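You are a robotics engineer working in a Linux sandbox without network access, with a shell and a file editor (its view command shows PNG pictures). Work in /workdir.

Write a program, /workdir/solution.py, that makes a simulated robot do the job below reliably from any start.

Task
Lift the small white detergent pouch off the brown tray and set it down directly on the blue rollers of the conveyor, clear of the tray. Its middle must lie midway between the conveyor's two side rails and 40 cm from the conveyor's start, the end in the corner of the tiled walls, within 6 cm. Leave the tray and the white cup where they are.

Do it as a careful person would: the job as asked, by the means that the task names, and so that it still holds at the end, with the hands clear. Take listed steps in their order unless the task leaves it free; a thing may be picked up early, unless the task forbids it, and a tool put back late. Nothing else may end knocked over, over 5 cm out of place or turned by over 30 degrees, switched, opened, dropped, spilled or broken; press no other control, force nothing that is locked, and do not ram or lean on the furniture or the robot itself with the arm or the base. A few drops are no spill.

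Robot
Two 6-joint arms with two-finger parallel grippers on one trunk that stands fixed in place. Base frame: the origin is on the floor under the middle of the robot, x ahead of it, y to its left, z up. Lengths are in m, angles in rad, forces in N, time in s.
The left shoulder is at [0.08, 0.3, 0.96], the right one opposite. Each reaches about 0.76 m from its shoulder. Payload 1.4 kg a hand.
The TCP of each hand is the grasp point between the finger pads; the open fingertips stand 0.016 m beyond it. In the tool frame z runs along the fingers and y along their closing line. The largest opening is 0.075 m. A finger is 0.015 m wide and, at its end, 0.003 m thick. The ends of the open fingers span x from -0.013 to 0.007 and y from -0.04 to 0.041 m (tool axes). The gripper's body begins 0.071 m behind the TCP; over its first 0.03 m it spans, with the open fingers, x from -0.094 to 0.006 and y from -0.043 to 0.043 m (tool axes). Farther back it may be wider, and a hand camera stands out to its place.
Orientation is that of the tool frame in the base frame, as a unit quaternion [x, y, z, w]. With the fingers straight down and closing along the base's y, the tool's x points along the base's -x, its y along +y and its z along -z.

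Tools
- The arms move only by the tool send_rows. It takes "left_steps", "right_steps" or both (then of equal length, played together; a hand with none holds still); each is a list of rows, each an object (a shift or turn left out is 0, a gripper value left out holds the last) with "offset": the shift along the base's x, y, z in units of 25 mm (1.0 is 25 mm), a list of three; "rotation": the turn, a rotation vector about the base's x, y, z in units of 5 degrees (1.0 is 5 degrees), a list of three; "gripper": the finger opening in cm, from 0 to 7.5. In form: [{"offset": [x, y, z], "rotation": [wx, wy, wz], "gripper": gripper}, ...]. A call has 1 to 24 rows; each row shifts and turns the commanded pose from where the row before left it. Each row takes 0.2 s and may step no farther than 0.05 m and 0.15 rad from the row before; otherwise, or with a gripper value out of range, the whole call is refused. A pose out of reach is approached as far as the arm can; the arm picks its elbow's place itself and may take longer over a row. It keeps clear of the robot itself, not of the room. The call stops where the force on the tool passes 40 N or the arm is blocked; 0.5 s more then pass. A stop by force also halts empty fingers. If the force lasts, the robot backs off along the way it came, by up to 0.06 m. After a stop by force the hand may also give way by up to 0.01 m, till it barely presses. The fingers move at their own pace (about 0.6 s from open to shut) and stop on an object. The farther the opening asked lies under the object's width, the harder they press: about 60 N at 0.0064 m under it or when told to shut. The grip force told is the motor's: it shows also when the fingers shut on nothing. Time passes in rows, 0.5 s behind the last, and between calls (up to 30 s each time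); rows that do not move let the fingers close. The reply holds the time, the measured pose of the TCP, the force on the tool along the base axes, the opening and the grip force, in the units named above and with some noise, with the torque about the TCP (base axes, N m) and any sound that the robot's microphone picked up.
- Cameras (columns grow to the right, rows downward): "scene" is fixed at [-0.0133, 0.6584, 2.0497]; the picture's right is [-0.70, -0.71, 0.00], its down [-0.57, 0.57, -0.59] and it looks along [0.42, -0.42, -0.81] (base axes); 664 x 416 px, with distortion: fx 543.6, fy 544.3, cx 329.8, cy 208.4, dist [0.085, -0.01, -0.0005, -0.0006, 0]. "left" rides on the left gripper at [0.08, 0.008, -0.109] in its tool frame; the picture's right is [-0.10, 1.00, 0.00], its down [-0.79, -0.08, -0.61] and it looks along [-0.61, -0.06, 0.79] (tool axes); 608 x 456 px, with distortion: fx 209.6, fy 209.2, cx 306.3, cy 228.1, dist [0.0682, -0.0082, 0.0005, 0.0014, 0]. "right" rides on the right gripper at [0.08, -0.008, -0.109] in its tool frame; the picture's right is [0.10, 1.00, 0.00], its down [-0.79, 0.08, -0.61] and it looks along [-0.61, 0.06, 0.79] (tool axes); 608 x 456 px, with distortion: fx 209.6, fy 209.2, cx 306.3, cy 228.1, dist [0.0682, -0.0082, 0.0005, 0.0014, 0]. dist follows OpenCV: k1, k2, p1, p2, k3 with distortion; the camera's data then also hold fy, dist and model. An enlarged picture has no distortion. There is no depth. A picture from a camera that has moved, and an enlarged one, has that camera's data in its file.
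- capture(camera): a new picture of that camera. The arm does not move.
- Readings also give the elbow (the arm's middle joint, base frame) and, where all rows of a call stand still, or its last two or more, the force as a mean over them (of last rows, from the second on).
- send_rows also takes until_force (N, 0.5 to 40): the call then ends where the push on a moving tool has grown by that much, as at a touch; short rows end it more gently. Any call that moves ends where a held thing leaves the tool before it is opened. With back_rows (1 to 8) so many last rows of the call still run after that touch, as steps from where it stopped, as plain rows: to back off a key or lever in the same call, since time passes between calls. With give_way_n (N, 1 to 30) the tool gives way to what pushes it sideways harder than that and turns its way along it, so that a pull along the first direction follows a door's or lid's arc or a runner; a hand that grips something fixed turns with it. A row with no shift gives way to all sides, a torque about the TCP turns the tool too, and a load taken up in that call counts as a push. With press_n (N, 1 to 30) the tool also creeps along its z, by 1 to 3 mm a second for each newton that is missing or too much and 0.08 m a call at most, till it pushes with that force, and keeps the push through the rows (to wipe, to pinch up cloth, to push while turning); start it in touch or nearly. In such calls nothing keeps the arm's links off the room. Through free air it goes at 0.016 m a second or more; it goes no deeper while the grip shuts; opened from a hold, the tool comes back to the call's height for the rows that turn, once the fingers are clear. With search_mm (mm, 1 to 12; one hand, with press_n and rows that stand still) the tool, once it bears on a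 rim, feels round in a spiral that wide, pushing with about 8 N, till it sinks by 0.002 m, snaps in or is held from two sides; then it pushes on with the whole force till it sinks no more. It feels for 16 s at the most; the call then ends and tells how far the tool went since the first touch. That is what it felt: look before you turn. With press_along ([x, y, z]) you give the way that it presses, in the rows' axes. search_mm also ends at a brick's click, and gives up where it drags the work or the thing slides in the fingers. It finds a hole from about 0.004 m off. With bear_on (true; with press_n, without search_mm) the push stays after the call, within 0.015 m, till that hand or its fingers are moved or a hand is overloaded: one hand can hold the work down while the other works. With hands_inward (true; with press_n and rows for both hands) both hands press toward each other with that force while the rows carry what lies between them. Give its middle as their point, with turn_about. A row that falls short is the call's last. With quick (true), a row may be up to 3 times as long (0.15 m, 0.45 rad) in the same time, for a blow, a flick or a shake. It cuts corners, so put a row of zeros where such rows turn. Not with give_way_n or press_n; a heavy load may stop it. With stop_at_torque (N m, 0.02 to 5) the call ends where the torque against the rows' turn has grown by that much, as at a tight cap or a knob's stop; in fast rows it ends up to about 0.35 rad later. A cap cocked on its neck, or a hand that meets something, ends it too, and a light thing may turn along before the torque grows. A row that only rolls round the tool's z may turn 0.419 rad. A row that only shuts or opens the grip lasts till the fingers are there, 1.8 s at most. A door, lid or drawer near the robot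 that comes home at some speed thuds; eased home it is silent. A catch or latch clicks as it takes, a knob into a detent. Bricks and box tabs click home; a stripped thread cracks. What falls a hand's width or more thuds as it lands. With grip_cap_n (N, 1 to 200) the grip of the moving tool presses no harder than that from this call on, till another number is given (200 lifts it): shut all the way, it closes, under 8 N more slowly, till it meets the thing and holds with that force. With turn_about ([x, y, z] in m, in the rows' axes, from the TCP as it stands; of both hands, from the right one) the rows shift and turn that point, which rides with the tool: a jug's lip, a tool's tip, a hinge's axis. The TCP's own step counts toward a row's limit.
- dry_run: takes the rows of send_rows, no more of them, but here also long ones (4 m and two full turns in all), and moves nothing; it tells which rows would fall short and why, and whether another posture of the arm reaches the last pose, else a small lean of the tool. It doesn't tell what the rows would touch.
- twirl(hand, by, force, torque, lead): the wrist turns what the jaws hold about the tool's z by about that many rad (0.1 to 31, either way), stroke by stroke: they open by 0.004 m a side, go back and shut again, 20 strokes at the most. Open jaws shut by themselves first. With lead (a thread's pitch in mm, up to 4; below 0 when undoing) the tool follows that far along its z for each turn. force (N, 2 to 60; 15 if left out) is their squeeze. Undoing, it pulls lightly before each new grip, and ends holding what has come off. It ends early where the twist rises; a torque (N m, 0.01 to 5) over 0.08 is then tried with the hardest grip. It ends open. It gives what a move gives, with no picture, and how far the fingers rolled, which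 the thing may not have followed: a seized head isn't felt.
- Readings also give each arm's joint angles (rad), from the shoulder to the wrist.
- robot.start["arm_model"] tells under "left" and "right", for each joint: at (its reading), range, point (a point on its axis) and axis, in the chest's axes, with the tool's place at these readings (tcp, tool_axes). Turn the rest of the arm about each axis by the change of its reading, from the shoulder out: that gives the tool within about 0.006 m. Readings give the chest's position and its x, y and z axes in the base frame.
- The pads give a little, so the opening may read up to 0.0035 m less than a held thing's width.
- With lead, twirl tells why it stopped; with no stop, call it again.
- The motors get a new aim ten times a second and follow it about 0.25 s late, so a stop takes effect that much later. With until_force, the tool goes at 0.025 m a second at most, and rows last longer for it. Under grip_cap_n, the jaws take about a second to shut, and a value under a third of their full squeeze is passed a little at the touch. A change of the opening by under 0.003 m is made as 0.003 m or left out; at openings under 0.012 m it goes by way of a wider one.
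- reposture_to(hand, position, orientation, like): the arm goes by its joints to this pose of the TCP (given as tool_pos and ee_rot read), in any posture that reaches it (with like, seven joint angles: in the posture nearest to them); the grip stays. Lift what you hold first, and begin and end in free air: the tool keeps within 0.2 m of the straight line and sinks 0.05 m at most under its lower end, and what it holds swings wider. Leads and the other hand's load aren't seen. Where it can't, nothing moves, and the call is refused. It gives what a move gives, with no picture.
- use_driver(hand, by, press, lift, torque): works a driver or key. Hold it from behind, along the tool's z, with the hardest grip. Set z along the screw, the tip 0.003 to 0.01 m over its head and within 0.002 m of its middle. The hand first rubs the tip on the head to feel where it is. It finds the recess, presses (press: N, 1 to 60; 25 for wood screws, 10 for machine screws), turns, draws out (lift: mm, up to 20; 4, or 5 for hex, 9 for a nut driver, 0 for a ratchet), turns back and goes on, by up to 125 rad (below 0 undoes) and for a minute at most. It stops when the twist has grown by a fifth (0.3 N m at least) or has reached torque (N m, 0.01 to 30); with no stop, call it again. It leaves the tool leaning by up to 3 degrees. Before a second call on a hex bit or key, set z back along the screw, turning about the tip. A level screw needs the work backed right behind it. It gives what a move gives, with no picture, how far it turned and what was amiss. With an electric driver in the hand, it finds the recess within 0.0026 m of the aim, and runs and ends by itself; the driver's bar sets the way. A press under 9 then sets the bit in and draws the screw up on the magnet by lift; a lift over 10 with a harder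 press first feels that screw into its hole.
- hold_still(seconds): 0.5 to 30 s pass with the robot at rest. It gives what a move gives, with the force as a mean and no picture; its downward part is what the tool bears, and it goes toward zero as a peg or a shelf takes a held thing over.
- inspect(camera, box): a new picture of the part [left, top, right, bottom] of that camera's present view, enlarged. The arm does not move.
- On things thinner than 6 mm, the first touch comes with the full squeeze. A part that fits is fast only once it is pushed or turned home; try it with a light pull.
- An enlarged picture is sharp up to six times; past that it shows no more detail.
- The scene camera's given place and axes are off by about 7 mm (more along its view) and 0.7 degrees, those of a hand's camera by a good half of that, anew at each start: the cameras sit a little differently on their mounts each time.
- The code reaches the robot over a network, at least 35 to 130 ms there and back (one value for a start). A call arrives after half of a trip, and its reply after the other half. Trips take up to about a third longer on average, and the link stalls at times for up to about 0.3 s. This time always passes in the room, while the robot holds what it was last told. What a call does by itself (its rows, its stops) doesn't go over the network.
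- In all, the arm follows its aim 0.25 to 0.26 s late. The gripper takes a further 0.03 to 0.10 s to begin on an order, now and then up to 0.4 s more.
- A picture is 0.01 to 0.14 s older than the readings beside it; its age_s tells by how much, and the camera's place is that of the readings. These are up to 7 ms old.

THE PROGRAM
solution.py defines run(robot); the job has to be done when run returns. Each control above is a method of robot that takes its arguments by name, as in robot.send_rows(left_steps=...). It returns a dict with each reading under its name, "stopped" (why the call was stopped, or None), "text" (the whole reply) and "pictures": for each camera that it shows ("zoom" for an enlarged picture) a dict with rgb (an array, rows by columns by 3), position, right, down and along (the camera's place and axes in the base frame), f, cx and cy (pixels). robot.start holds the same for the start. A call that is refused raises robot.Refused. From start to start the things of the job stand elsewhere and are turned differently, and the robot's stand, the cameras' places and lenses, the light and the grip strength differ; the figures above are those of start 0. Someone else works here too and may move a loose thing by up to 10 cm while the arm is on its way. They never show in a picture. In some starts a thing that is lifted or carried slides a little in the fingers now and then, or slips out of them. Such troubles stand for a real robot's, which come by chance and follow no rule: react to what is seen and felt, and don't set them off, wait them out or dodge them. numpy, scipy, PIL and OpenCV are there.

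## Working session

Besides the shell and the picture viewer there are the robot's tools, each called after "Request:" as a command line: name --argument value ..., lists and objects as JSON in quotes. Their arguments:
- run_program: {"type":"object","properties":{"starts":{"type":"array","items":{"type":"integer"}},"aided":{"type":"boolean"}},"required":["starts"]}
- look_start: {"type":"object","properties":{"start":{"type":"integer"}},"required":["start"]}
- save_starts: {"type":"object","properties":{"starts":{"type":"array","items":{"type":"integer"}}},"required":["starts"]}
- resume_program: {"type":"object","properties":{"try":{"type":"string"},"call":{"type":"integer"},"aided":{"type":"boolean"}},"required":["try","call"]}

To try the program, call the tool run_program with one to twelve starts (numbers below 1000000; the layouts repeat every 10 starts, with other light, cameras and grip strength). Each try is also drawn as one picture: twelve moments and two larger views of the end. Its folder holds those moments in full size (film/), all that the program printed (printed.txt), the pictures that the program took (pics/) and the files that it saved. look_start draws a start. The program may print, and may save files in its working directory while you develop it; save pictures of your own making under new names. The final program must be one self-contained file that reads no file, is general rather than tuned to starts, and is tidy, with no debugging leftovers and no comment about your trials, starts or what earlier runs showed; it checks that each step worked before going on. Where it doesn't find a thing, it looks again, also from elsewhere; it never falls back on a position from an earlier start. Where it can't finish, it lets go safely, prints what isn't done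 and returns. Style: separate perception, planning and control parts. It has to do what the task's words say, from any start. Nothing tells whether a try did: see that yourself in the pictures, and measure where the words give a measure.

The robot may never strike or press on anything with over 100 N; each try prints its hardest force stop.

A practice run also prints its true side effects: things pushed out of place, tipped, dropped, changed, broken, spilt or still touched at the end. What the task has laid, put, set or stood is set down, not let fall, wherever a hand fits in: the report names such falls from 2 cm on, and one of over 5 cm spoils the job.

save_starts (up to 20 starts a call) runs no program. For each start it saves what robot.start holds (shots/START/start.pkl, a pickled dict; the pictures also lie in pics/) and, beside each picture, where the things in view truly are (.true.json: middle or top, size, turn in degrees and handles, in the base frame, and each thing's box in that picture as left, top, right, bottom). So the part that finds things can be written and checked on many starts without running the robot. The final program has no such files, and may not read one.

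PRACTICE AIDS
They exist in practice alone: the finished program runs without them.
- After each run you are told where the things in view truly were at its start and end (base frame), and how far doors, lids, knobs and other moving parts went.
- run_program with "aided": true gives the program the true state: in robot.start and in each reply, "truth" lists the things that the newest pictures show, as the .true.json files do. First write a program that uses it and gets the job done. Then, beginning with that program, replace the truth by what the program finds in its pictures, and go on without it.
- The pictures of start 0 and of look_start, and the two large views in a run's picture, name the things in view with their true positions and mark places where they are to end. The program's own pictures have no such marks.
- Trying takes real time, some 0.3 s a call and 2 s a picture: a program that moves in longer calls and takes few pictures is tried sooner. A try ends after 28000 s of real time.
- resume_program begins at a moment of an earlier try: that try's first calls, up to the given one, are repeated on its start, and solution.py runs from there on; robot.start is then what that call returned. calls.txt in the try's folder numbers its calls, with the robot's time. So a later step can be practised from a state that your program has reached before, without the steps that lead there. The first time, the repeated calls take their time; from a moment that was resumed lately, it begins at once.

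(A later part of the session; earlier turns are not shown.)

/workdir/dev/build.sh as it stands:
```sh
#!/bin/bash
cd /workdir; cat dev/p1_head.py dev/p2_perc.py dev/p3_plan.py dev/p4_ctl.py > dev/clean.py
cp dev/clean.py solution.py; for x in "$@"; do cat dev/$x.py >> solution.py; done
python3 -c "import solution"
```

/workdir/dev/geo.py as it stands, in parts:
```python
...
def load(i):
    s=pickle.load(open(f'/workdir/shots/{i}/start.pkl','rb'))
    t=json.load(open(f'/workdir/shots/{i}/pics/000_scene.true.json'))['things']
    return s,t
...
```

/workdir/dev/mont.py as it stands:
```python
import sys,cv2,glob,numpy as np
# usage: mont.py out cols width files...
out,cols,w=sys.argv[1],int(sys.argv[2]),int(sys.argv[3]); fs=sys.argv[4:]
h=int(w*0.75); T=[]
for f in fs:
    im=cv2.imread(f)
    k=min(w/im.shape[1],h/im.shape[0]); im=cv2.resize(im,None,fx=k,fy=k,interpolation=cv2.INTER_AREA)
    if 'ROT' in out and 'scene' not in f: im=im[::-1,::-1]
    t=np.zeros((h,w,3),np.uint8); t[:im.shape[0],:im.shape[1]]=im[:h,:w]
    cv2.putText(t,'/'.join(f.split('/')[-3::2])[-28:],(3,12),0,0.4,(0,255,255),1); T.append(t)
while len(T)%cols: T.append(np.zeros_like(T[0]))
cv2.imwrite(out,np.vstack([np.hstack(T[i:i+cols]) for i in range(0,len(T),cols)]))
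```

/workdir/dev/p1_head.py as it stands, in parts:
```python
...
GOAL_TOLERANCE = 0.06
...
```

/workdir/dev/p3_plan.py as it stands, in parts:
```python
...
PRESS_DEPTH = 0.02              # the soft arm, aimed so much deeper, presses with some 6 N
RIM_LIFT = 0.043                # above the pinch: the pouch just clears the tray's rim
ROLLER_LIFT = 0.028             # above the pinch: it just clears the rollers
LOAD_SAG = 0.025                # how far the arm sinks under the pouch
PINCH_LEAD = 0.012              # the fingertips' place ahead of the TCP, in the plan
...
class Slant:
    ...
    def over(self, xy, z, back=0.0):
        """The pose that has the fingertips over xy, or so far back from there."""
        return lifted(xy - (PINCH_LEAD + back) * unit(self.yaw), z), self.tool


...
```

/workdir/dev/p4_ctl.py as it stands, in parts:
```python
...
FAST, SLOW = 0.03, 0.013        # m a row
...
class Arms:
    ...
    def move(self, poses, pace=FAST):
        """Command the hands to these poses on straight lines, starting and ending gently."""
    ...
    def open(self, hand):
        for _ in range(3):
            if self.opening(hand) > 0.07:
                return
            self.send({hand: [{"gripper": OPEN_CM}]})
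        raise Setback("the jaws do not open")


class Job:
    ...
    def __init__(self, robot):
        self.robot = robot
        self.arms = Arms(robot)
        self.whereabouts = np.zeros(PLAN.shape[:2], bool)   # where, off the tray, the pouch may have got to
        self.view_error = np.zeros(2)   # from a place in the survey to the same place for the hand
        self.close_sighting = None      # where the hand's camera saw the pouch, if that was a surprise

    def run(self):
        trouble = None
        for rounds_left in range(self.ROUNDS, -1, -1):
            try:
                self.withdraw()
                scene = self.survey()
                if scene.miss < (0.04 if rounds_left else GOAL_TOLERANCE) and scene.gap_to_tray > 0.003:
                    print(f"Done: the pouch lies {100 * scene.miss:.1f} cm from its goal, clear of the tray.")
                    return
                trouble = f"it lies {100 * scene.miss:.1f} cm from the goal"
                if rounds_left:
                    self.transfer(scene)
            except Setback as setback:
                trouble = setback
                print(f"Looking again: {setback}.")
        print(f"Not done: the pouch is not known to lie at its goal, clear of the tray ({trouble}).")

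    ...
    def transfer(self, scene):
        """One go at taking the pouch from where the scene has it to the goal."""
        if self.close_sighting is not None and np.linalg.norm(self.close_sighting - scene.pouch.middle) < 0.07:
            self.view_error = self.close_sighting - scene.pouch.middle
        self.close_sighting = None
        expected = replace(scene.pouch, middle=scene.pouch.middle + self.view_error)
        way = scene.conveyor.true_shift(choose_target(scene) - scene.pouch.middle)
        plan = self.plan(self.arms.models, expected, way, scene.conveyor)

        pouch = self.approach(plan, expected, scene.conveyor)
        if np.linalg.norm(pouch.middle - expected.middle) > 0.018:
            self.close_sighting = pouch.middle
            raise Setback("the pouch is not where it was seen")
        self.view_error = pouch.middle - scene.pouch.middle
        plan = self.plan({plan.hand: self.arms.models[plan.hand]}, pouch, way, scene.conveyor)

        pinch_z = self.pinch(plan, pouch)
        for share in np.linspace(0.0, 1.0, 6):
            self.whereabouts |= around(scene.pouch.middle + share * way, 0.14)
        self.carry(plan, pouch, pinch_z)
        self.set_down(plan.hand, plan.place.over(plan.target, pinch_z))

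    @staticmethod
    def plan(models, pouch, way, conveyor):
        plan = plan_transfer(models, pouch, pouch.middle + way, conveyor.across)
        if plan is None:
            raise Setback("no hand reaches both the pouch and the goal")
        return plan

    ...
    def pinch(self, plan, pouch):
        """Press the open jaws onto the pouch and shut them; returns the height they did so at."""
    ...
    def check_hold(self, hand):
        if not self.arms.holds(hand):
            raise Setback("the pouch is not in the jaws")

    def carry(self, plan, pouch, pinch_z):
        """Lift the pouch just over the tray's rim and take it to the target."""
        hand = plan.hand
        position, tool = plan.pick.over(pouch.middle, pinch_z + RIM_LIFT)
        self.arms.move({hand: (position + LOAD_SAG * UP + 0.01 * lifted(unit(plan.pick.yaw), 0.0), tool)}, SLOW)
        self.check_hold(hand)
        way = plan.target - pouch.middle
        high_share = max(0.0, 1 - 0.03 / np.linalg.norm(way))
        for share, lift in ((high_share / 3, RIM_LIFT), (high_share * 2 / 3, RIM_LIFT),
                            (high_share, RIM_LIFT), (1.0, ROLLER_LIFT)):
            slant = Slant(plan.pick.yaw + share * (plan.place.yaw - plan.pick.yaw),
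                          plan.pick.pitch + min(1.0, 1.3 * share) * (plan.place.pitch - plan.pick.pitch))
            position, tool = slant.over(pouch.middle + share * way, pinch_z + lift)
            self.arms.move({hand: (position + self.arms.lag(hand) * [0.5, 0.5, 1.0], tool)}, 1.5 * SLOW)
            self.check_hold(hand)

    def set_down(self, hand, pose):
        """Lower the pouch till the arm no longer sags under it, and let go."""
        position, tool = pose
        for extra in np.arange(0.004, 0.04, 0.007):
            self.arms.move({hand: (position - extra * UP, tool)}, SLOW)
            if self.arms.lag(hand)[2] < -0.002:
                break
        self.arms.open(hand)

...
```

```bash
cd /workdir; for d in runs/007_start*; do echo == $d; cat $d/log.txt; done
```

```text
== runs/007_start10
1 t 2.3 right 8 [0.3057, -0.3002, 1.0013] yaw -143 pitch 1 F [-2.2, 0.7, -3.9] w 0.075 0.0 
1 t 2.3 left 8 [0.3046, 0.2992, 1.0012] yaw 149 pitch 1 F [0.4, 0.6, -2.4] w 0.075 0.1 
2 t 4.3 right 7 [0.2526, -0.3917, 1.0053] yaw -26 pitch 20 F [2.7, -0.3, 2.0] w 0.075 0.0 
2 t 4.3 left 7 [0.2516, 0.3935, 1.0056] yaw 26 pitch 20 F [3.1, 1.2, 2.5] w 0.075 0.0 
3 capture {'camera': 'scene'} [0.58, -0.151, 0.899]
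    find_conveyor goal [0.586 0.102] scale 1.024
    find_pouch [ 0.585 -0.164] yaw 0 size [0.126 0.092] score 1.00
    plan_transfer right pick [ 4. 45.] place [37. 51.] [0.587 0.091]
4 t 8.6 right 13 [0.52, -0.1736, 1.009] yaw 4 pitch 44 F [-7.1, -3.4, -3.4] w 0.075 0.1 
5 capture {'camera': 'right'} [0.58, -0.151, 0.899]
    find_pouch [ 0.573 -0.156] yaw 1 size [0.123 0.09 ] score 1.00
    ranged [ 0.575 -0.156] rise -0.002
6 t 10.1 right 3 [0.5443, -0.161, 0.9747] yaw 5 pitch 44 F [-6.8, -3.6, -2.6] w 0.075 0.1 
7 capture {'camera': 'right'} [0.58, -0.151, 0.899]
    find_pouch [ 0.576 -0.155] yaw 2 size [0.129 0.089] score 0.96
    ranged [ 0.58  -0.154] rise -0.002
    plan_transfer right pick [ 6. 45.] place [38. 51.] [0.581 0.101]
8 t 11.5 right 2 [0.5619, -0.1564, 0.9642] yaw 6 pitch 45 F [-9.3, -3.2, -2.0] w 0.075 0.1 
9 t 13.6 right 7 [0.5711, -0.1549, 0.9193] yaw 6 pitch 47 F [-2.4, 0.2, 5.0] w 0.075 0.0 
10 t 16.7 right 1 [0.5795, -0.1489, 0.926] yaw 8 pitch 50 F [1.5, 0.8, 4.6] w 0.0073 33.4 
11 t 17.6 right 1 [0.5798, -0.1502, 0.9259] yaw 7 pitch 50 F [1.2, 1.1, 4.6] w 0.0073 31.9 
      held [0.569, -0.156, 0.951]
12 t 20.1 right 9 [0.5655, -0.1551, 0.9778] yaw 6 pitch 42 F [-5.8, -2.2, -5.3] w 0.0069 30.6 
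      held [0.565, -0.091, 0.939]
13 t 21.9 right 5 [0.5602, -0.0893, 0.9659] yaw 14 pitch 43 F [-10.3, -5.6, -5.8] w 0.0065 28.0 
      held [0.571, -0.013, 0.942]
14 t 23.7 right 5 [0.5662, -0.0126, 0.9697] yaw 24 pitch 45 F [-10.0, -6.2, -6.0] w 0.0065 28.3 
      held [0.578, 0.043, 0.895]
15 t 25.5 right 5 [0.5756, 0.0616, 0.9941] yaw 32 pitch 52 F [0.7, 0.0, 1.0] w 0.0 44.3 stopped in row 5 (right hand): the held thing left the tool; the commanded pose is now the measured one
16 t 27.3 right 1 [0.5767, 0.0597, 0.9941] yaw 32 pitch 52 F [-4.5, -2.9, -2.4] w 0.0745 0.0 
17 t 28.4 right 2 [0.5774, 0.0616, 1.0117] yaw 32 pitch 53 F [-8.5, -6.1, -3.3] w 0.0745 0.1 
18 t 33.0 right 20 [0.2534, -0.3921, 1.005] yaw -26 pitch 20 F [0.6, 0.0, -0.5] w 0.0745 0.0 
18 t 33.0 left 20 [0.2514, 0.3933, 1.0049] yaw 26 pitch 20 F [1.0, -0.3, -0.2] w 0.075 0.0 
19 capture {'camera': 'scene'} [0.578, 0.043, 0.895]
    find_conveyor goal [0.586 0.103] scale 1.022
    find_pouch [0.583 0.024] yaw 21 size [0.121 0.082] score 1.00
    plan_transfer right pick [23. 45.] place [37. 51.] [0.58  0.098]
20 t 37.9 right 18 [0.5226, 0.008, 1.0146] yaw 23 pitch 45 F [-8.1, -6.1, -4.4] w 0.0745 0.1 
21 capture {'camera': 'right'} [0.578, 0.043, 0.895]
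    find_pouch [0.581 0.04 ] yaw -157 size [0.134 0.082] score 1.00
    ranged [0.582 0.041] rise -0.000
22 t 39.5 right 3 [0.5563, 0.0286, 0.9817] yaw 23 pitch 45 F [-11.9, -8.1, -4.9] w 0.0745 0.1 
23 capture {'camera': 'right'} [0.578, 0.043, 0.895]
    find_pouch [0.588 0.04 ] yaw 22 size [0.143 0.08 ] score 1.00
    ranged [0.591 0.041] rise -0.002
    plan_transfer right pick [23. 48.] place [37. 54.] [0.594 0.104]
24 t 41.0 right 2 [0.5763, 0.0356, 0.97] yaw 23 pitch 48 F [4.7, 3.1, 1.5] w 0.0745 0.1 
25 t 42.0 right 2 [0.5795, 0.0373, 0.9641] yaw 23 pitch 48 F [-5.1, -3.7, -2.2] w 0.0745 0.1 
26 t 43.9 right 6 [0.5867, 0.0417, 0.9178] yaw 24 pitch 50 F [4.0, 2.5, 3.7] w 0.0745 0.2 
27 t 46.1 right 1 [0.5915, 0.0371, 0.92] yaw 22 pitch 51 F [0.1, -0.9, 4.1] w 0.0078 48.2 
28 t 47.0 right 1 [0.5915, 0.0371, 0.92] yaw 22 pitch 51 F [-0.9, -1.6, 4.0] w 0.0078 48.1 
      held [0.573, 0.036, 0.946]
29 t 49.2 right 8 [0.5825, 0.0327, 0.9699] yaw 22 pitch 44 F [-11.5, -8.8, -5.4] w 0.0071 44.9 
      held [0.568, 0.046, 0.922]
30 t 50.6 right 2 [0.5778, 0.0432, 0.9471] yaw 24 pitch 44 F [9.0, 6.7, -1.7] w 0.0069 44.4 
      held [0.568, 0.058, 0.95]
31 t 52.1 right 2 [0.5784, 0.0542, 0.9748] yaw 27 pitch 47 F [-12.2, -8.0, -5.8] w 0.0067 43.1 
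      held [0.567, 0.064, 0.922]
32 t 53.3 right 2 [0.5775, 0.0621, 0.9481] yaw 29 pitch 47 F [10.8, 7.7, 0.0] w 0.0067 43.4 
      held [0.575, 0.096, 0.945]
33 t 54.7 right 3 [0.5833, 0.0926, 0.9691] yaw 36 pitch 50 F [-4.8, -3.8, -1.9] w 0.0067 42.3 
      held [0.574, 0.101, 0.9]
34 t 56.9 right 7 [0.5843, 0.0982, 0.923] yaw 37 pitch 54 F [2.6, 2.2, 2.9] w 0.0067 41.8 
35 t 59.1 right 1 [0.5833, 0.0979, 0.9231] yaw 38 pitch 54 F [-1.2, -3.0, 0.3] w 0.075 0.0 
36 t 61.2 right 6 [0.585, 0.0979, 1.0097] yaw 38 pitch 55 F [0.2, -0.5, 0.1] w 0.075 0.1 
37 t 66.0 right 21 [0.2554, -0.3927, 0.9973] yaw -26 pitch 21 F [-0.2, 3.0, -1.1] w 0.075 0.0 
37 t 66.0 left 21 [0.2514, 0.3934, 1.005] yaw 26 pitch 20 F [0.2, 0.3, -1.0] w 0.075 0.1 
38 capture {'camera': 'scene'} [0.574, 0.105, 0.893]
    find_conveyor goal [0.586 0.101] scale 1.022
    find_pouch [0.579 0.085] yaw 29 size [0.126 0.082] score 1.00
== runs/007_start15
1 t 2.1 right 8 [0.3084, -0.2983, 1.0025] yaw 40 pitch 1 F [-1.2, -0.1, -3.1] w 0.075 0.1 
1 t 2.1 left 8 [0.4027, 0.3011, 1.0048] yaw -14 pitch 2 F [-3.1, -0.3, -3.4] w 0.075 0.1 
2 t 4.1 right 7 [0.2519, -0.3934, 1.0067] yaw -26 pitch 20 F [1.7, 1.0, 2.8] w 0.075 0.1 
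2 t 4.1 left 7 [0.2523, 0.3921, 1.0063] yaw 27 pitch 19 F [1.9, 0.3, 2.8] w 0.075 0.1 
3 capture {'camera': 'scene'} [0.53, -0.101, 0.899]
    find_conveyor goal [0.529 0.19 ] scale 0.998
    find_pouch [ 0.526 -0.089] yaw -0 size [0.128 0.093] score 1.00
    plan_transfer right pick [ 4. 45.] place [45. 54.] [0.529 0.173]
4 t 8.0 right 14 [0.4633, -0.0965, 1.0126] yaw 4 pitch 45 F [-5.8, -4.4, -3.9] w 0.075 0.0 
5 capture {'camera': 'right'} [0.53, -0.101, 0.899]
    find_pouch [ 0.571 -0.075] yaw 2 size [0.177 0.109] score 1.00
    ranged [ 0.534 -0.081] rise 0.021
6 t 9.3 right 3 [0.5055, -0.0855, 0.9984] yaw 4 pitch 45 F [-5.9, -2.8, -1.0] w 0.075 0.0 
7 capture {'camera': 'right'} [0.53, -0.101, 0.899]
    find_pouch [ 0.559 -0.081] yaw 1 size [0.168 0.106] score 1.00
    ranged [ 0.534 -0.084] rise 0.017
    plan_transfer right pick [ 5. 45.] place [45. 57.] [0.538 0.178]
8 t 10.5 right 2 [0.5165, -0.0869, 0.9847] yaw 4 pitch 45 F [-4.9, -2.8, -1.5] w 0.075 0.1 
9 t 11.5 right 2 [0.5246, -0.0836, 0.9837] yaw 4 pitch 45 F [-6.2, -2.6, -1.6] w 0.075 0.0 
10 t 13.2 right 6 [0.5322, -0.0805, 0.9362] yaw 5 pitch 47 F [-1.5, 1.0, 5.3] w 0.075 0.0 
11 t 15.6 right 1 [0.5373, -0.0807, 0.941] yaw 5 pitch 49 F [1.1, 1.6, 5.1] w 0.0072 43.0 
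12 t 16.3 right 1 [0.5374, -0.0805, 0.9411] yaw 5 pitch 49 F [-0.7, 0.1, 4.7] w 0.0069 41.4 
      held [0.519, -0.096, 0.954]
13 t 18.5 right 8 [0.5239, -0.0863, 0.9949] yaw 4 pitch 42 F [-8.0, -5.6, -6.8] w 0.006 37.5 
      held [0.52, -0.032, 0.94]
14 t 20.1 right 5 [0.5196, -0.0166, 0.9845] yaw 16 pitch 47 F [0.3, 0.4, -0.3] w 0.006 36.9 
      held [0.525, 0.044, 0.928]
15 t 21.7 right 5 [0.5202, 0.0598, 0.9768] yaw 28 pitch 50 F [-9.8, -9.8, -6.4] w 0.006 37.6 
      held [0.536, 0.119, 0.928]
16 t 23.3 right 5 [0.5275, 0.1355, 0.9805] yaw 40 pitch 53 F [-8.6, -7.9, -6.4] w 0.0059 36.3 
      held [0.528, 0.143, 0.901]
17 t 24.5 right 3 [0.5286, 0.168, 0.984] yaw 45 pitch 55 F [-9.6, -10.6, -6.6] w 0.0058 36.0 
      held [0.541, 0.157, 0.898]
18 t 26.4 right 6 [0.5306, 0.1703, 0.9422] yaw 45 pitch 57 F [8.8, 7.5, 5.8] w 0.0058 36.0 
19 t 27.6 right 1 [0.5333, 0.1728, 0.9443] yaw 45 pitch 59 F [5.0, 4.5, 1.6] w 0.0749 0.0 
20 t 29.1 right 5 [0.5305, 0.1696, 1.0173] yaw 45 pitch 59 F [-1.4, -2.3, -0.7] w 0.075 0.1 
21 t 34.0 right 22 [0.2529, -0.3916, 1.0046] yaw -27 pitch 20 F [0.4, 3.2, -1.1] w 0.075 0.0 
21 t 34.0 left 22 [0.2521, 0.3924, 1.0055] yaw 27 pitch 19 F [1.6, 0.0, 0.2] w 0.075 0.1 
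22 capture {'camera': 'scene'} [0.543, 0.158, 0.893]
    find_conveyor goal [0.529 0.19 ] scale 0.999
    find_pouch [0.537 0.174] yaw 41 size [0.13  0.092] score 0.93
== runs/007_start6
1 t 2.2 right 8 [0.3984, -0.3042, 1.0045] yaw -39 pitch 1 F [-5.1, -0.4, -3.5] w 0.0749 0.1 
1 t 2.2 left 8 [0.3979, 0.2997, 1.0057] yaw -51 pitch 1 F [-6.6, -0.4, -3.8] w 0.0749 0.0 
2 t 4.2 right 7 [0.2511, -0.3929, 1.0055] yaw -26 pitch 20 F [1.4, -1.2, 3.0] w 0.0749 0.1 
2 t 4.2 left 7 [0.2502, 0.3912, 1.0071] yaw 27 pitch 20 F [1.4, -2.3, 1.3] w 0.0749 0.1 
3 capture {'camera': 'scene'} [0.63, -0.151, 0.899]
    find_conveyor goal [0.644 0.114] scale 1.006
    find_pouch [ 0.641 -0.159] yaw -1 size [0.129 0.091] score 1.00
    plan_transfer right pick [ 4. 45.] place [35. 60.] [0.634 0.099]
4 t 8.8 right 15 [0.5771, -0.1654, 1.0133] yaw 3 pitch 45 F [-10.9, -3.7, -4.7] w 0.0749 0.0 
5 capture {'camera': 'right'} [0.63, -0.151, 0.899]
    find_pouch [ 0.633 -0.142] yaw -1 size [0.127 0.093] score 1.00
    ranged [ 0.631 -0.142] rise 0.002
6 t 10.3 right 3 [0.5996, -0.1467, 0.9795] yaw 4 pitch 45 F [-7.5, -3.5, -2.6] w 0.0749 0.1 
7 capture {'camera': 'right'} [0.63, -0.151, 0.899]
    find_pouch [ 0.633 -0.142] yaw -1 size [0.133 0.091] score 0.96
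    ranged [ 0.633 -0.142] rise -0.000
8 t 11.7 right 3 [0.6048, -0.145, 1.0091] yaw 4 pitch 46 F [-9.1, -2.7, -4.8] w 0.0749 0.0 
9 t 15.5 right 16 [0.2535, -0.3946, 1.0081] yaw -27 pitch 21 F [1.8, -0.3, 1.1] w 0.0749 0.0 
9 t 15.5 left 16 [0.2499, 0.3914, 1.0069] yaw 26 pitch 20 F [0.8, -1.1, 1.3] w 0.0749 0.1 
10 capture {'camera': 'scene'} [0.63, -0.151, 0.899]
    find_conveyor goal [0.644 0.114] scale 1.006
    find_pouch [ 0.641 -0.159] yaw -1 size [0.129 0.091] score 1.00
    plan_transfer right pick [ 5. 45.] place [37. 60.] [0.621 0.116]
11 t 20.1 right 15 [0.5677, -0.1509, 1.0138] yaw 5 pitch 45 F [-8.6, -4.1, -3.9] w 0.0749 0.1 
12 capture {'camera': 'right'} [0.63, -0.151, 0.899]
    find_pouch [ 0.632 -0.142] yaw -2 size [0.126 0.092] score 1.00
    ranged [ 0.632 -0.142] rise 0.001
13 t 21.6 right 3 [0.5991, -0.1457, 0.98] yaw 5 pitch 45 F [-6.3, -1.4, 0.6] w 0.0749 0.1 
14 capture {'camera': 'right'} [0.63, -0.151, 0.899]
    find_pouch [ 0.633 -0.145] yaw -1 size [0.133 0.09 ] score 0.96
    ranged [ 0.634 -0.145] rise -0.001
    plan_transfer right pick [ 5. 45.] place [36. 60.] [0.622 0.112]
15 t 22.9 right 2 [0.6213, -0.1456, 0.9725] yaw 5 pitch 46 F [-7.6, -2.1, -2.7] w 0.0749 0.0 
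16 t 23.9 right 2 [0.6224, -0.1463, 0.9715] yaw 5 pitch 46 F [5.2, 1.6, 2.8] w 0.0749 0.1 
17 t 25.7 right 6 [0.6277, -0.1451, 0.9237] yaw 5 pitch 47 F [-0.5, 0.8, 5.5] w 0.0749 0.0 
18 t 28.7 right 1 [0.6316, -0.1449, 0.9312] yaw 5 pitch 49 F [1.9, 1.7, 6.5] w 0.007 45.0 
19 t 29.5 right 1 [0.6318, -0.1451, 0.9313] yaw 5 pitch 49 F [1.2, 2.0, 6.7] w 0.0068 44.7 
      held [0.624, -0.148, 0.956]
20 t 31.9 right 9 [0.6236, -0.1469, 0.9842] yaw 5 pitch 42 F [-11.8, -4.1, -7.6] w 0.0047 33.4 
      held [0.618, -0.081, 0.924]
21 t 33.6 right 5 [0.6131, -0.0776, 0.9561] yaw 13 pitch 46 F [13.1, 5.5, 0.8] w 0.0044 31.4 
      held [0.621, -0.004, 0.954]
22 t 35.6 right 6 [0.6115, -0.0026, 0.9857] yaw 23 pitch 52 F [-13.2, -7.7, -6.9] w 0.0044 31.4 
      held [0.621, 0.071, 0.94]
23 t 37.4 right 5 [0.6104, 0.0713, 0.9733] yaw 32 pitch 56 F [-12.8, -8.9, -6.1] w 0.001 51.8 
      held [0.613, 0.096, 0.908]
24 t 38.7 right 3 [0.6112, 0.1024, 0.9608] yaw 36 pitch 56 F [-7.0, -6.0, -3.4] w 0.0021 53.3 
      held [0.624, 0.105, 0.902]
25 t 40.6 right 6 [0.6149, 0.1052, 0.9357] yaw 36 pitch 61 F [5.6, 3.7, 2.8] w 0.0018 52.9 
26 t 41.9 right 1 [0.6143, 0.1053, 0.932] yaw 36 pitch 60 F [4.0, 3.0, 0.7] w 0.0749 0.1 
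27 t 43.5 right 5 [0.6116, 0.1022, 0.9869] yaw 36 pitch 59 F [-1.6, -0.6, -0.4] w 0.0749 0.1 
28 t 48.5 right 22 [0.2527, -0.3954, 0.9979] yaw -26 pitch 20 F [1.7, 0.1, 0.6] w 0.0749 0.0 
28 t 48.5 left 22 [0.2498, 0.3914, 1.0063] yaw 26 pitch 20 F [1.4, 0.0, 0.7] w 0.0749 0.0 
29 capture {'camera': 'scene'} [0.631, 0.1, 0.894]
    find_conveyor goal [0.645 0.114] scale 1.006
    find_pouch [0.645 0.093] yaw 44 size [0.126 0.085] score 0.93
```

View /workdir/runs/007_start10/film.png

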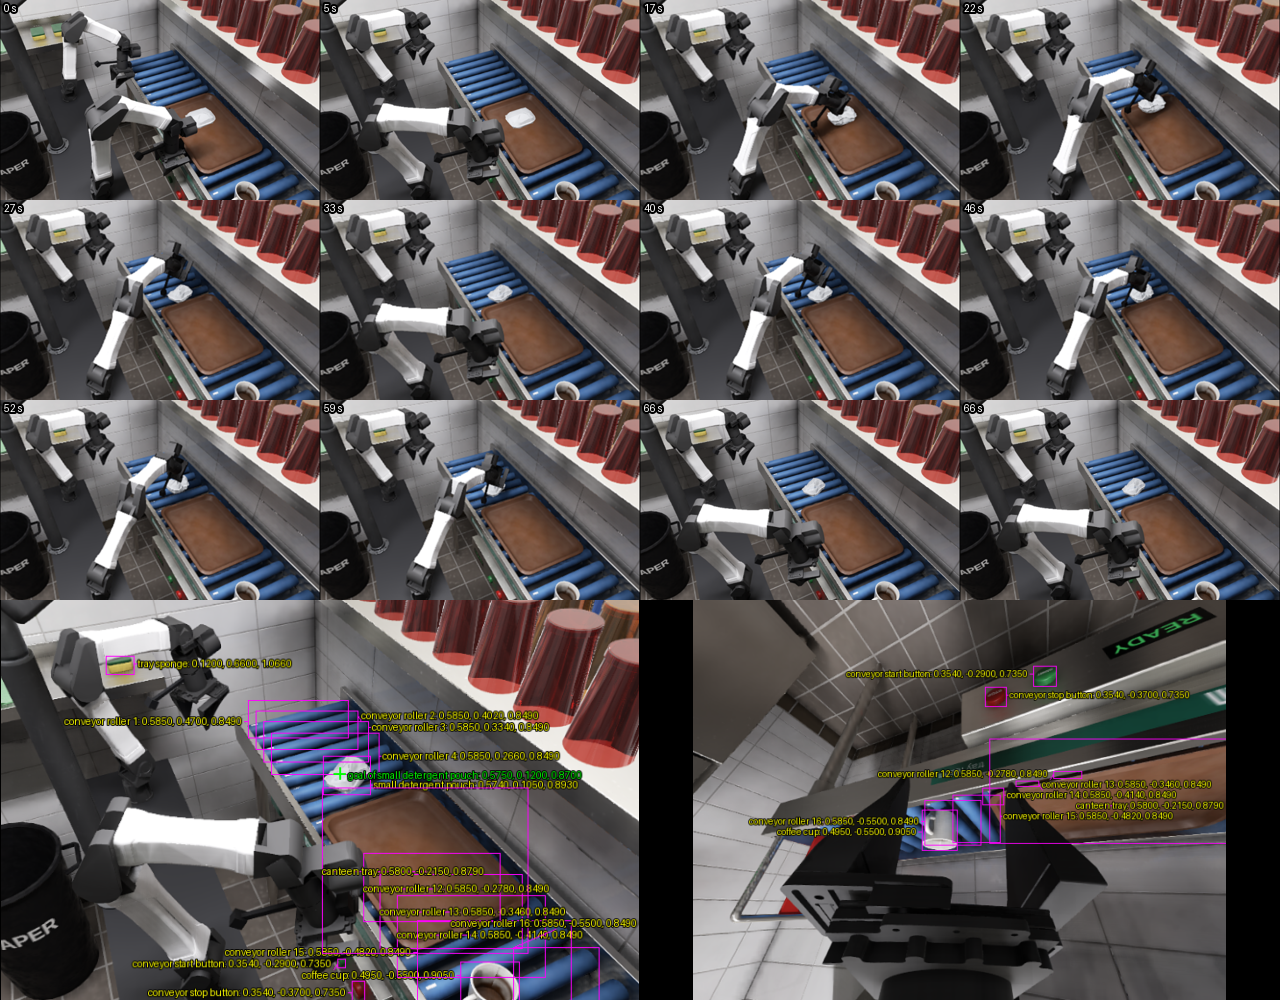

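```bash
cd /workdir; for d in runs/007_start*; do echo == $d; python3 - <<E
import json
for l in open('$d/caps.jsonl'):
    c=json.loads(l)
    t={x['name']:x for x in c['truth']}
    print(c['n'],c['cam'],[(k,t[k]['centre'],t[k].get('turn') or t[k].get('yaw') or t[k].get('turn_deg')) for k in t if 'canteen' in k])
E
done
python3 dev/mont.py /tmp/mROT.png 4 400 runs/007_start15/pics/0{16,18,21,23,25,27}_right.png runs/007_start6/pics/0{25,27,30,32,34,37}_right.png
```

```text
== runs/007_start10
3 scene [('canteen tray', [0.58, -0.21, 0.88], -90.0)]
5 right [('canteen tray', [0.58, -0.21, 0.88], -90.0)]
7 right [('canteen tray', [0.58, -0.21, 0.88], -90.0)]
19 scene [('canteen tray', [0.58, -0.215, 0.879], -90.0)]
21 right [('canteen tray', [0.58, -0.215, 0.879], -90.0)]
23 right [('canteen tray', [0.58, -0.215, 0.879], -90.0)]
38 scene [('canteen tray', [0.58, -0.215, 0.879], -90.0)]
== runs/007_start15
3 scene [('canteen tray', [0.53, -0.16, 0.88], -90.0)]
5 right [('canteen tray', [0.53, -0.16, 0.88], -90.0)]
7 right [('canteen tray', [0.53, -0.16, 0.88], -90.0)]
22 scene [('canteen tray', [0.53, -0.155, 0.879], -90.0)]
== runs/007_start6
3 scene [('canteen tray', [0.63, -0.21, 0.88], -90.0)]
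5 right [('canteen tray', [0.63, -0.21, 0.88], -90.0)]
7 right [('canteen tray', [0.63, -0.21, 0.88], -90.0)]
10 scene [('canteen tray', [0.63, -0.21, 0.88], -90.0)]
12 right [('canteen tray', [0.63, -0.21, 0.88], -90.0)]
14 right [('canteen tray', [0.63, -0.21, 0.88], -90.0)]
29 scene [('canteen tray', [0.63, -0.21, 0.88], -90.0)]
```

View /tmp/mROT.png

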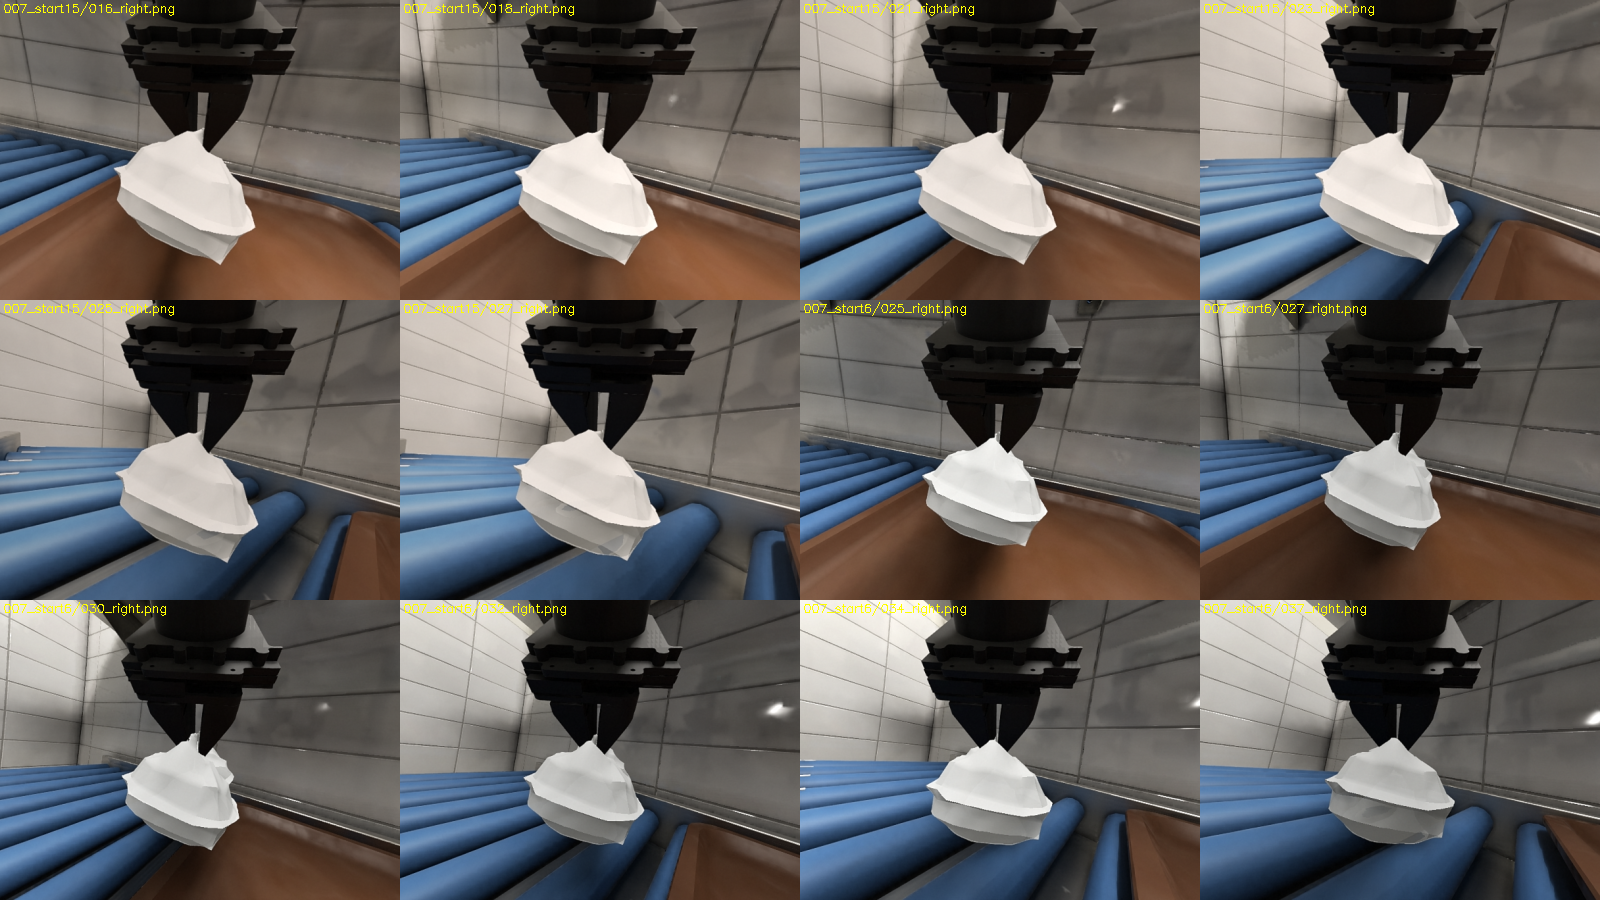

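```bash
cd /workdir; python3 - <<E
import json,numpy as np
for d,ns in (('007_start15',[16,18,21,23,25,27]),('007_start6',[25,27,30,32,34,37]),('007_start10',[15,18,20,22,41,43,46,48,50,52])):
  print(d)
  for n in ns:
    j=json.load(open(f'runs/{d}/pics/{n:03d}_right.json'))
    if n==16: print(j.keys())
    p=np.array(j['position']); r,dn,a=(np.array(j[k]) for k in ('right','down','along'))
    Rc=np.array([[0.10,1.00,0.00],[-0.79,0.08,-0.61],[-0.61,0.06,0.79]]).T
    R=np.c_[r,dn,a]@np.linalg.inv(Rc)
    print(n,np.round(p-R@[0.08,-0.008,-0.109],3), 'pitch %.0f'%np.degrees(np.arccos(-R[2,2]/np.linalg.norm(R[:,2]))))
E
cat runs/007_start15/calls.txt
```

```text
007_start15
dict_keys(['position', 'right', 'down', 'along', 'f', 'cx', 'cy', 'fy', 'dist', 'model', 'age_s'])
16 [ 0.523 -0.085  0.996] pitch 42
18 [ 0.519 -0.016  0.986] pitch 47
21 [0.52  0.061 0.978] pitch 50
23 [0.527 0.136 0.981] pitch 53
25 [0.528 0.169 0.986] pitch 56
27 [0.53  0.171 0.945] pitch 57
007_start6
25 [ 0.623 -0.147  0.985] pitch 42
27 [ 0.613 -0.078  0.957] pitch 45
30 [ 0.613 -0.004  0.986] pitch 52
32 [0.611 0.071 0.974] pitch 56
34 [0.61  0.1   0.956] pitch 56
37 [0.615 0.105 0.936] pitch 61
007_start10
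15 [ 0.564 -0.154  0.979] pitch 42
18 [ 0.559 -0.089  0.967] pitch 43
20 [ 0.565 -0.012  0.971] pitch 45
22 [0.574 0.062 0.995] pitch 52
41 [0.581 0.033 0.971] pitch 45
43 [0.577 0.044 0.948] pitch 44
46 [0.577 0.055 0.976] pitch 47
48 [0.576 0.063 0.949] pitch 47
50 [0.582 0.093 0.97 ] pitch 50
52 [0.583 0.099 0.924] pitch 54
1 2.1 s send_rows
2 4.1 s send_rows
3 4.2 s capture
4 8.0 s send_rows
5 8.0 s capture
6 9.3 s send_rows
7 9.4 s capture
8 10.5 s send_rows
9 11.5 s send_rows
10 13.2 s send_rows
11 15.6 s send_rows
12 16.3 s send_rows
13 18.5 s send_rows
14 18.6 s capture
15 20.1 s send_rows
16 20.2 s capture
17 21.7 s send_rows
18 21.8 s capture
19 23.3 s send_rows
20 23.4 s capture
21 24.5 s send_rows
22 24.6 s capture
23 26.4 s send_rows
24 26.4 s capture
25 27.6 s send_rows
26 29.1 s send_rows
27 34.0 s send_rows
28 34.1 s capture
```

```bash
cd /workdir; python3 dev/mont.py /tmp/mROT.png 3 600 runs/007_start15/pics/0{23,25,27}_right.png; grep -h -o '"age_s": [0-9.]*' runs/007_start15/pics/02[357]_right.json; ls runs/007_start15/film
```

```text
"age_s": 0.037
"age_s": 0.041
"age_s": 0.024
00_0s.png
01_4s.png
02_4s.png
03_9s.png
04_16s.png
05_22s.png
06_22s.png
07_28s.png
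08_34s.png
09_34s.png
10_34s.png
11_34s.png
```

View /tmp/mROT.png

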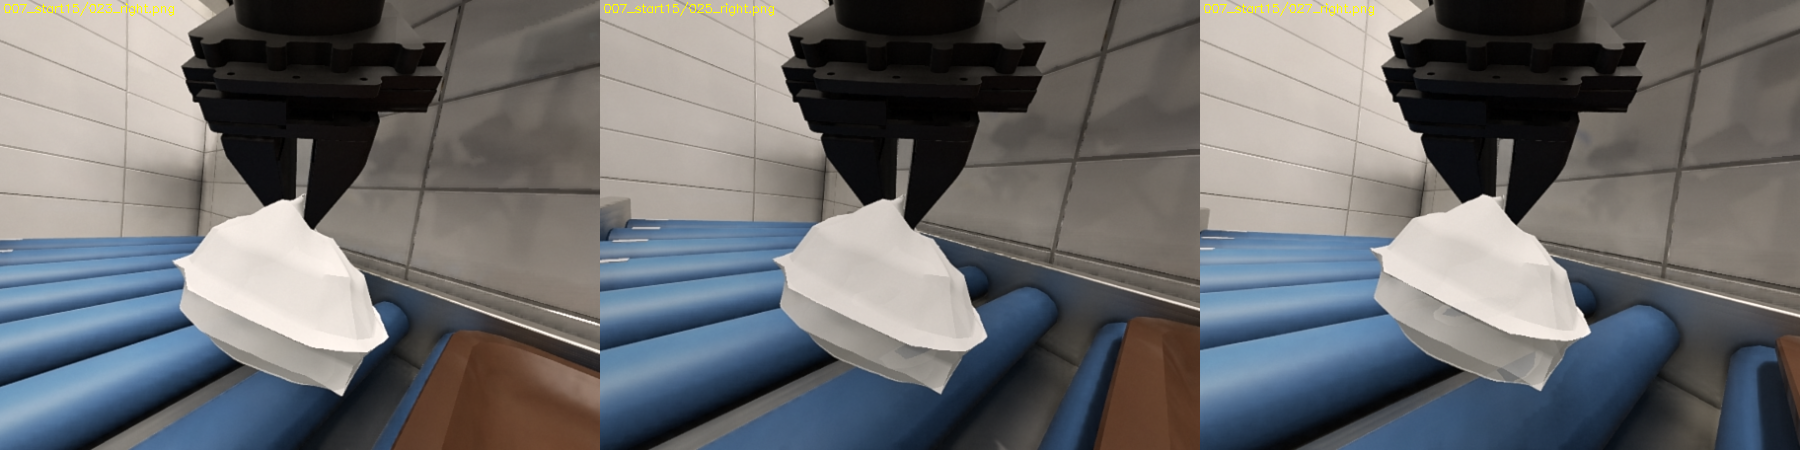

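```bash
cd /workdir; cat > solution.py <<'E'
import numpy as np
from scipy.spatial.transform import Rotation
def show(o,tag):
    t=[x for x in o.get('truth',[]) if 'pouch' in x['name']]
    R=Rotation.from_quat(o['right_ee_rot']).as_matrix() if 'right_ee_rot' in o else None
    print(tag,o.get('time'),o.get('right_tool_pos'),R is not None and round(np.degrees(np.arccos(-R[2,2])),1),o.get('right_joint angles'),o.get('right_contact_force'),t and t[0]['centre'])
def run(robot):
    show(robot.start,'start')
    for i in range(10):
        o=robot.capture(camera='right')
        p=o['pictures']['right']
        Rc=np.array([[0.10,1.00,0.00],[-0.79,0.08,-0.61],[-0.61,0.06,0.79]]).T
        R=np.c_[p['right'],p['down'],p['along']]@np.linalg.inv(Rc)
        show(o,str(np.round(p['position']-R@[0.08,-0.008,-0.109],3)))
    for i in range(3):
        show(robot.hold_still(seconds=0.5),'hold')
    show(robot.capture(camera='right'),'cap')
E
```

```text
(no output)
```

Request:
resume_program --try "007_start15" --call 21 --aided true

```text
start 15: the program ran to its end; ended at 28 s after 14 calls; force stops 0; side effects: refill pouch is still touched; picture: runs/008_start15/film.png
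truly, at the start (base frame, m): small detergent pouch middle [0.53, -0.101, 0.899], turned -180.0 degrees; start of the tray conveyor top [0.535, 0.27, 0.87], turned -90.0 degrees; conveyor roller 4 middle [0.535, 0.316, 0.849], turned to 0.0 degrees (shut 0.0, open 360.0); conveyor roller 5 middle [0.535, 0.248, 0.849], turned to 0.0 degrees (shut 0.0, open 360.0); conveyor stop button middle [0.304, -0.32, 0.735], slid to -0.0 (shut 0.0, open 0.004); conveyor start button middle [0.304, -0.24, 0.735], slid to -0.0 (shut 0.0, open 0.004); conveyor roller 3 middle [0.535, 0.384, 0.849], turned to 0.0 degrees (shut 0.0, open 360.0); conveyor roller 6 middle [0.535, 0.18, 0.849], turned to 0.0 degrees (shut 0.0, open 360.0); conveyor roller 2 middle [0.535, 0.452, 0.849], turned to 0.0 degrees (shut 0.0, open 360.0); conveyor roller 13 middle [0.535, -0.296, 0.849], turned to 0.0 degrees (shut 0.0, open 360.0); conveyor roller 7 middle [0.535, 0.112, 0.849], turned to 0.0 degrees (shut 0.0, open 360.0); conveyor roller 14 middle [0.535, -0.364, 0.849], turned to 0.0 degrees (shut 0.0, open 360.0); conveyor roller 12 middle [0.535, -0.228, 0.849], turned to 0.0 degrees (shut 0.0, open 360.0); canteen tray middle [0.53, -0.16, 0.88], turned -90.0 degrees; conveyor roller 1 middle [0.535, 0.52, 0.849], turned to 0.0 degrees (shut 0.0, open 360.0); conveyor roller 15 middle [0.535, -0.432, 0.849], turned to 0.0 degrees (shut 0.0, open 360.0)
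truly, at the end (base frame, m): small detergent pouch middle [0.53, 0.146, 0.921]; start of the tray conveyor top [0.535, 0.27, 0.87], turned -90.0 degrees; conveyor roller 6 middle [0.535, 0.18, 0.849], turned to -0.0 degrees (shut 0.0, open 360.0); conveyor roller 7 middle [0.535, 0.112, 0.849], turned to 0.3 degrees (shut 0.0, open 360.0); conveyor roller 5 middle [0.535, 0.248, 0.849], turned to 0.0 degrees (shut 0.0, open 360.0); conveyor roller 8 middle [0.535, 0.044, 0.849], turned to 0.0 degrees (shut 0.0, open 360.0); conveyor roller 4 middle [0.535, 0.316, 0.849], turned to 0.0 degrees (shut 0.0, open 360.0); conveyor roller 9 middle [0.535, -0.024, 0.849], turned to -15.0 degrees (shut 0.0, open 360.0); conveyor roller 3 middle [0.535, 0.384, 0.849], turned to 0.0 degrees (shut 0.0, open 360.0); conveyor roller 10 middle [0.535, -0.092, 0.849], turned to -15.0 degrees (shut 0.0, open 360.0); canteen tray middle [0.53, -0.155, 0.879], turned -90.0 degrees; conveyor roller 2 middle [0.535, 0.452, 0.849], turned to 0.0 degrees (shut 0.0, open 360.0); conveyor roller 11 middle [0.535, -0.16, 0.849], turned to -15.0 degrees (shut 0.0, open 360.0); conveyor roller 1 middle [0.535, 0.52, 0.849], turned to 0.0 degrees (shut 0.0, open 360.0); tray sponge middle [0.07, 0.71, 1.066], turned 90.0 degrees; conveyor roller 12 middle [0.535, -0.228, 0.849], turned to -15.0 degrees (shut 0.0, open 360.0)
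truly, parts that move: conveyor roller 4 turns from 0 (shut) to 360 (open) degrees: 0 at the start, 0 to 0 on the way, 0 at the end; conveyor roller 5 turns from 0 (shut) to 360 (open) degrees: 0 at the start, 0 to 0 on the way, 0 at the end; conveyor stop button slides from 0 (shut) to 4 (open) mm: -0 at the start, -0 to -0 on the way, -0 at the end; conveyor start button slides from 0 (shut) to 4 (open) mm: -0 at the start, -0 to -0 on the way, -0 at the end; conveyor roller 3 turns from 0 (shut) to 360 (open) degrees: 0 at the start, 0 to 0 on the way, 0 at the end; conveyor roller 6 turns from 0 (shut) to 360 (open) degrees: 0 at the start, 0 to 0 on the way, -0 at the end; conveyor roller 2 turns from 0 (shut) to 360 (open) degrees: 0 at the start, 0 to 0 on the way, 0 at the end; conveyor roller 13 turns from 0 (shut) to 360 (open) degrees: 0 at the start, -15 to 0 on the way, -15 at the end
start 24.5 [0.5285, 0.1681, 0.9841] 55.4 [0.785, 1.011, 0.0, 0.576, 0.588, 1.574, 0.003] [-9.4, -10.4, -6.2] [0.529, 0.143, 0.9]
[0.528 0.169 0.986] None None False None None [0.528, 0.143, 0.901]
[0.527 0.168 0.984] None None False None None [0.528, 0.143, 0.902]
[0.527 0.168 0.982] None None False None None [0.527, 0.143, 0.902]
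[0.526 0.167 0.979] None None False None None [0.527, 0.142, 0.903]
[0.526 0.166 0.978] None None False None None [0.527, 0.142, 0.903]
[0.525 0.166 0.976] None None False None None [0.527, 0.142, 0.904]
[0.525 0.166 0.975] None None False None None [0.527, 0.143, 0.905]
[0.525 0.166 0.975] None None False None None [0.528, 0.143, 0.907]
[0.525 0.166 0.975] None None False None None [0.528, 0.144, 0.909]
[0.525 0.166 0.975] None None False None None [0.529, 0.144, 0.91]
hold 26.2 [0.5259, 0.1659, 0.9773] 53.9 [0.785, 1.019, 0.0, 0.567, 0.614, 1.574, 0.003] [-11.3, -10.9, -6.5] [0.531, 0.147, 0.921]
hold 27.2 [0.5258, 0.1658, 0.9771] 53.7 [0.785, 1.019, 0.0, 0.567, 0.616, 1.574, 0.003] [-10.9, -10.0, -5.8] [0.531, 0.146, 0.921]
hold 28.3 [0.5259, 0.1656, 0.977] 53.7 [0.785, 1.019, 0.0, 0.567, 0.616, 1.576, 0.003] [-10.7, -10.3, -5.6] [0.531, 0.146, 0.921]
cap None None False None None [0.53, 0.146, 0.921]
```

```bash
cd /workdir; python3 - <<'E'
import re
p='dev/p4_ctl.py'; s=open(p).read()
a=s.index('    def carry(self'); b=s.index('    def set_down(self')
s=s[:a]+'''    def carry(self, plan, pouch, pinch_z):
        """Lift the pouch just over the tray's rim and take it to the target."""
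        way = plan.target - pouch.middle
        short_of_target = plan.target - way * 0.03 / max(np.linalg.norm(way), 0.03)
        high, low = pinch_z + LOAD_SAG + RIM_LIFT, pinch_z + LOAD_SAG + ROLLER_LIFT
        for pose, pace in ((plan.pick.over(pouch.middle, high, back=-0.01), SLOW),
                           (plan.place.over(short_of_target, high), 1.5 * SLOW),
                           (plan.place.over(plan.target, low), SLOW)):
            self.arms.move({plan.hand: pose}, pace)
            self.check_hold(plan.hand)

'''+s[b:]
s=s.replace('''        self.close_sighting = None      # where the hand's camera saw the pouch, if that was a surprise
''','''        self.close_sighting = None      # where the hand's camera saw the pouch, if that was a surprise
        self.laid = False               # whether the pouch last left the jaws by being set down
''')
s=s.replace('''                if scene.miss < (0.04 if rounds_left else GOAL_TOLERANCE) and scene.gap_to_tray > 0.003:
''','''                good = self.laid and scene.miss < 0.04 if rounds_left else scene.miss < GOAL_TOLERANCE
                if good and scene.gap_to_tray > 0.003:
''')
s=s.replace('''        pinch_z = self.pinch(plan, pouch)
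''','''        pinch_z = self.pinch(plan, pouch)
        self.laid = False
''')
s=s.replace('''        self.set_down(plan.hand, plan.place.over(plan.target, pinch_z))
''','''        self.set_down(plan.hand, plan.place.over(plan.target, pinch_z))
        self.laid = True
''')
open(p,'w').write(s)
p='dev/p3_plan.py'; s=open(p).read()
s=s.replace('RIM_LIFT = 0.043 ','RIM_LIFT = 0.040 ').replace('LOAD_SAG = 0.025 ','LOAD_SAG = 0.022 ')
open(p,'w').write(s)
E
dev/build.sh harness; grep -n "RIM_LIFT =\|LOAD_SAG =" solution.py
```

```text
361:RIM_LIFT = 0.040                # above the pinch: the pouch just clears the tray's rim
363:LOAD_SAG = 0.022                # how far the arm sinks under the pouch
```

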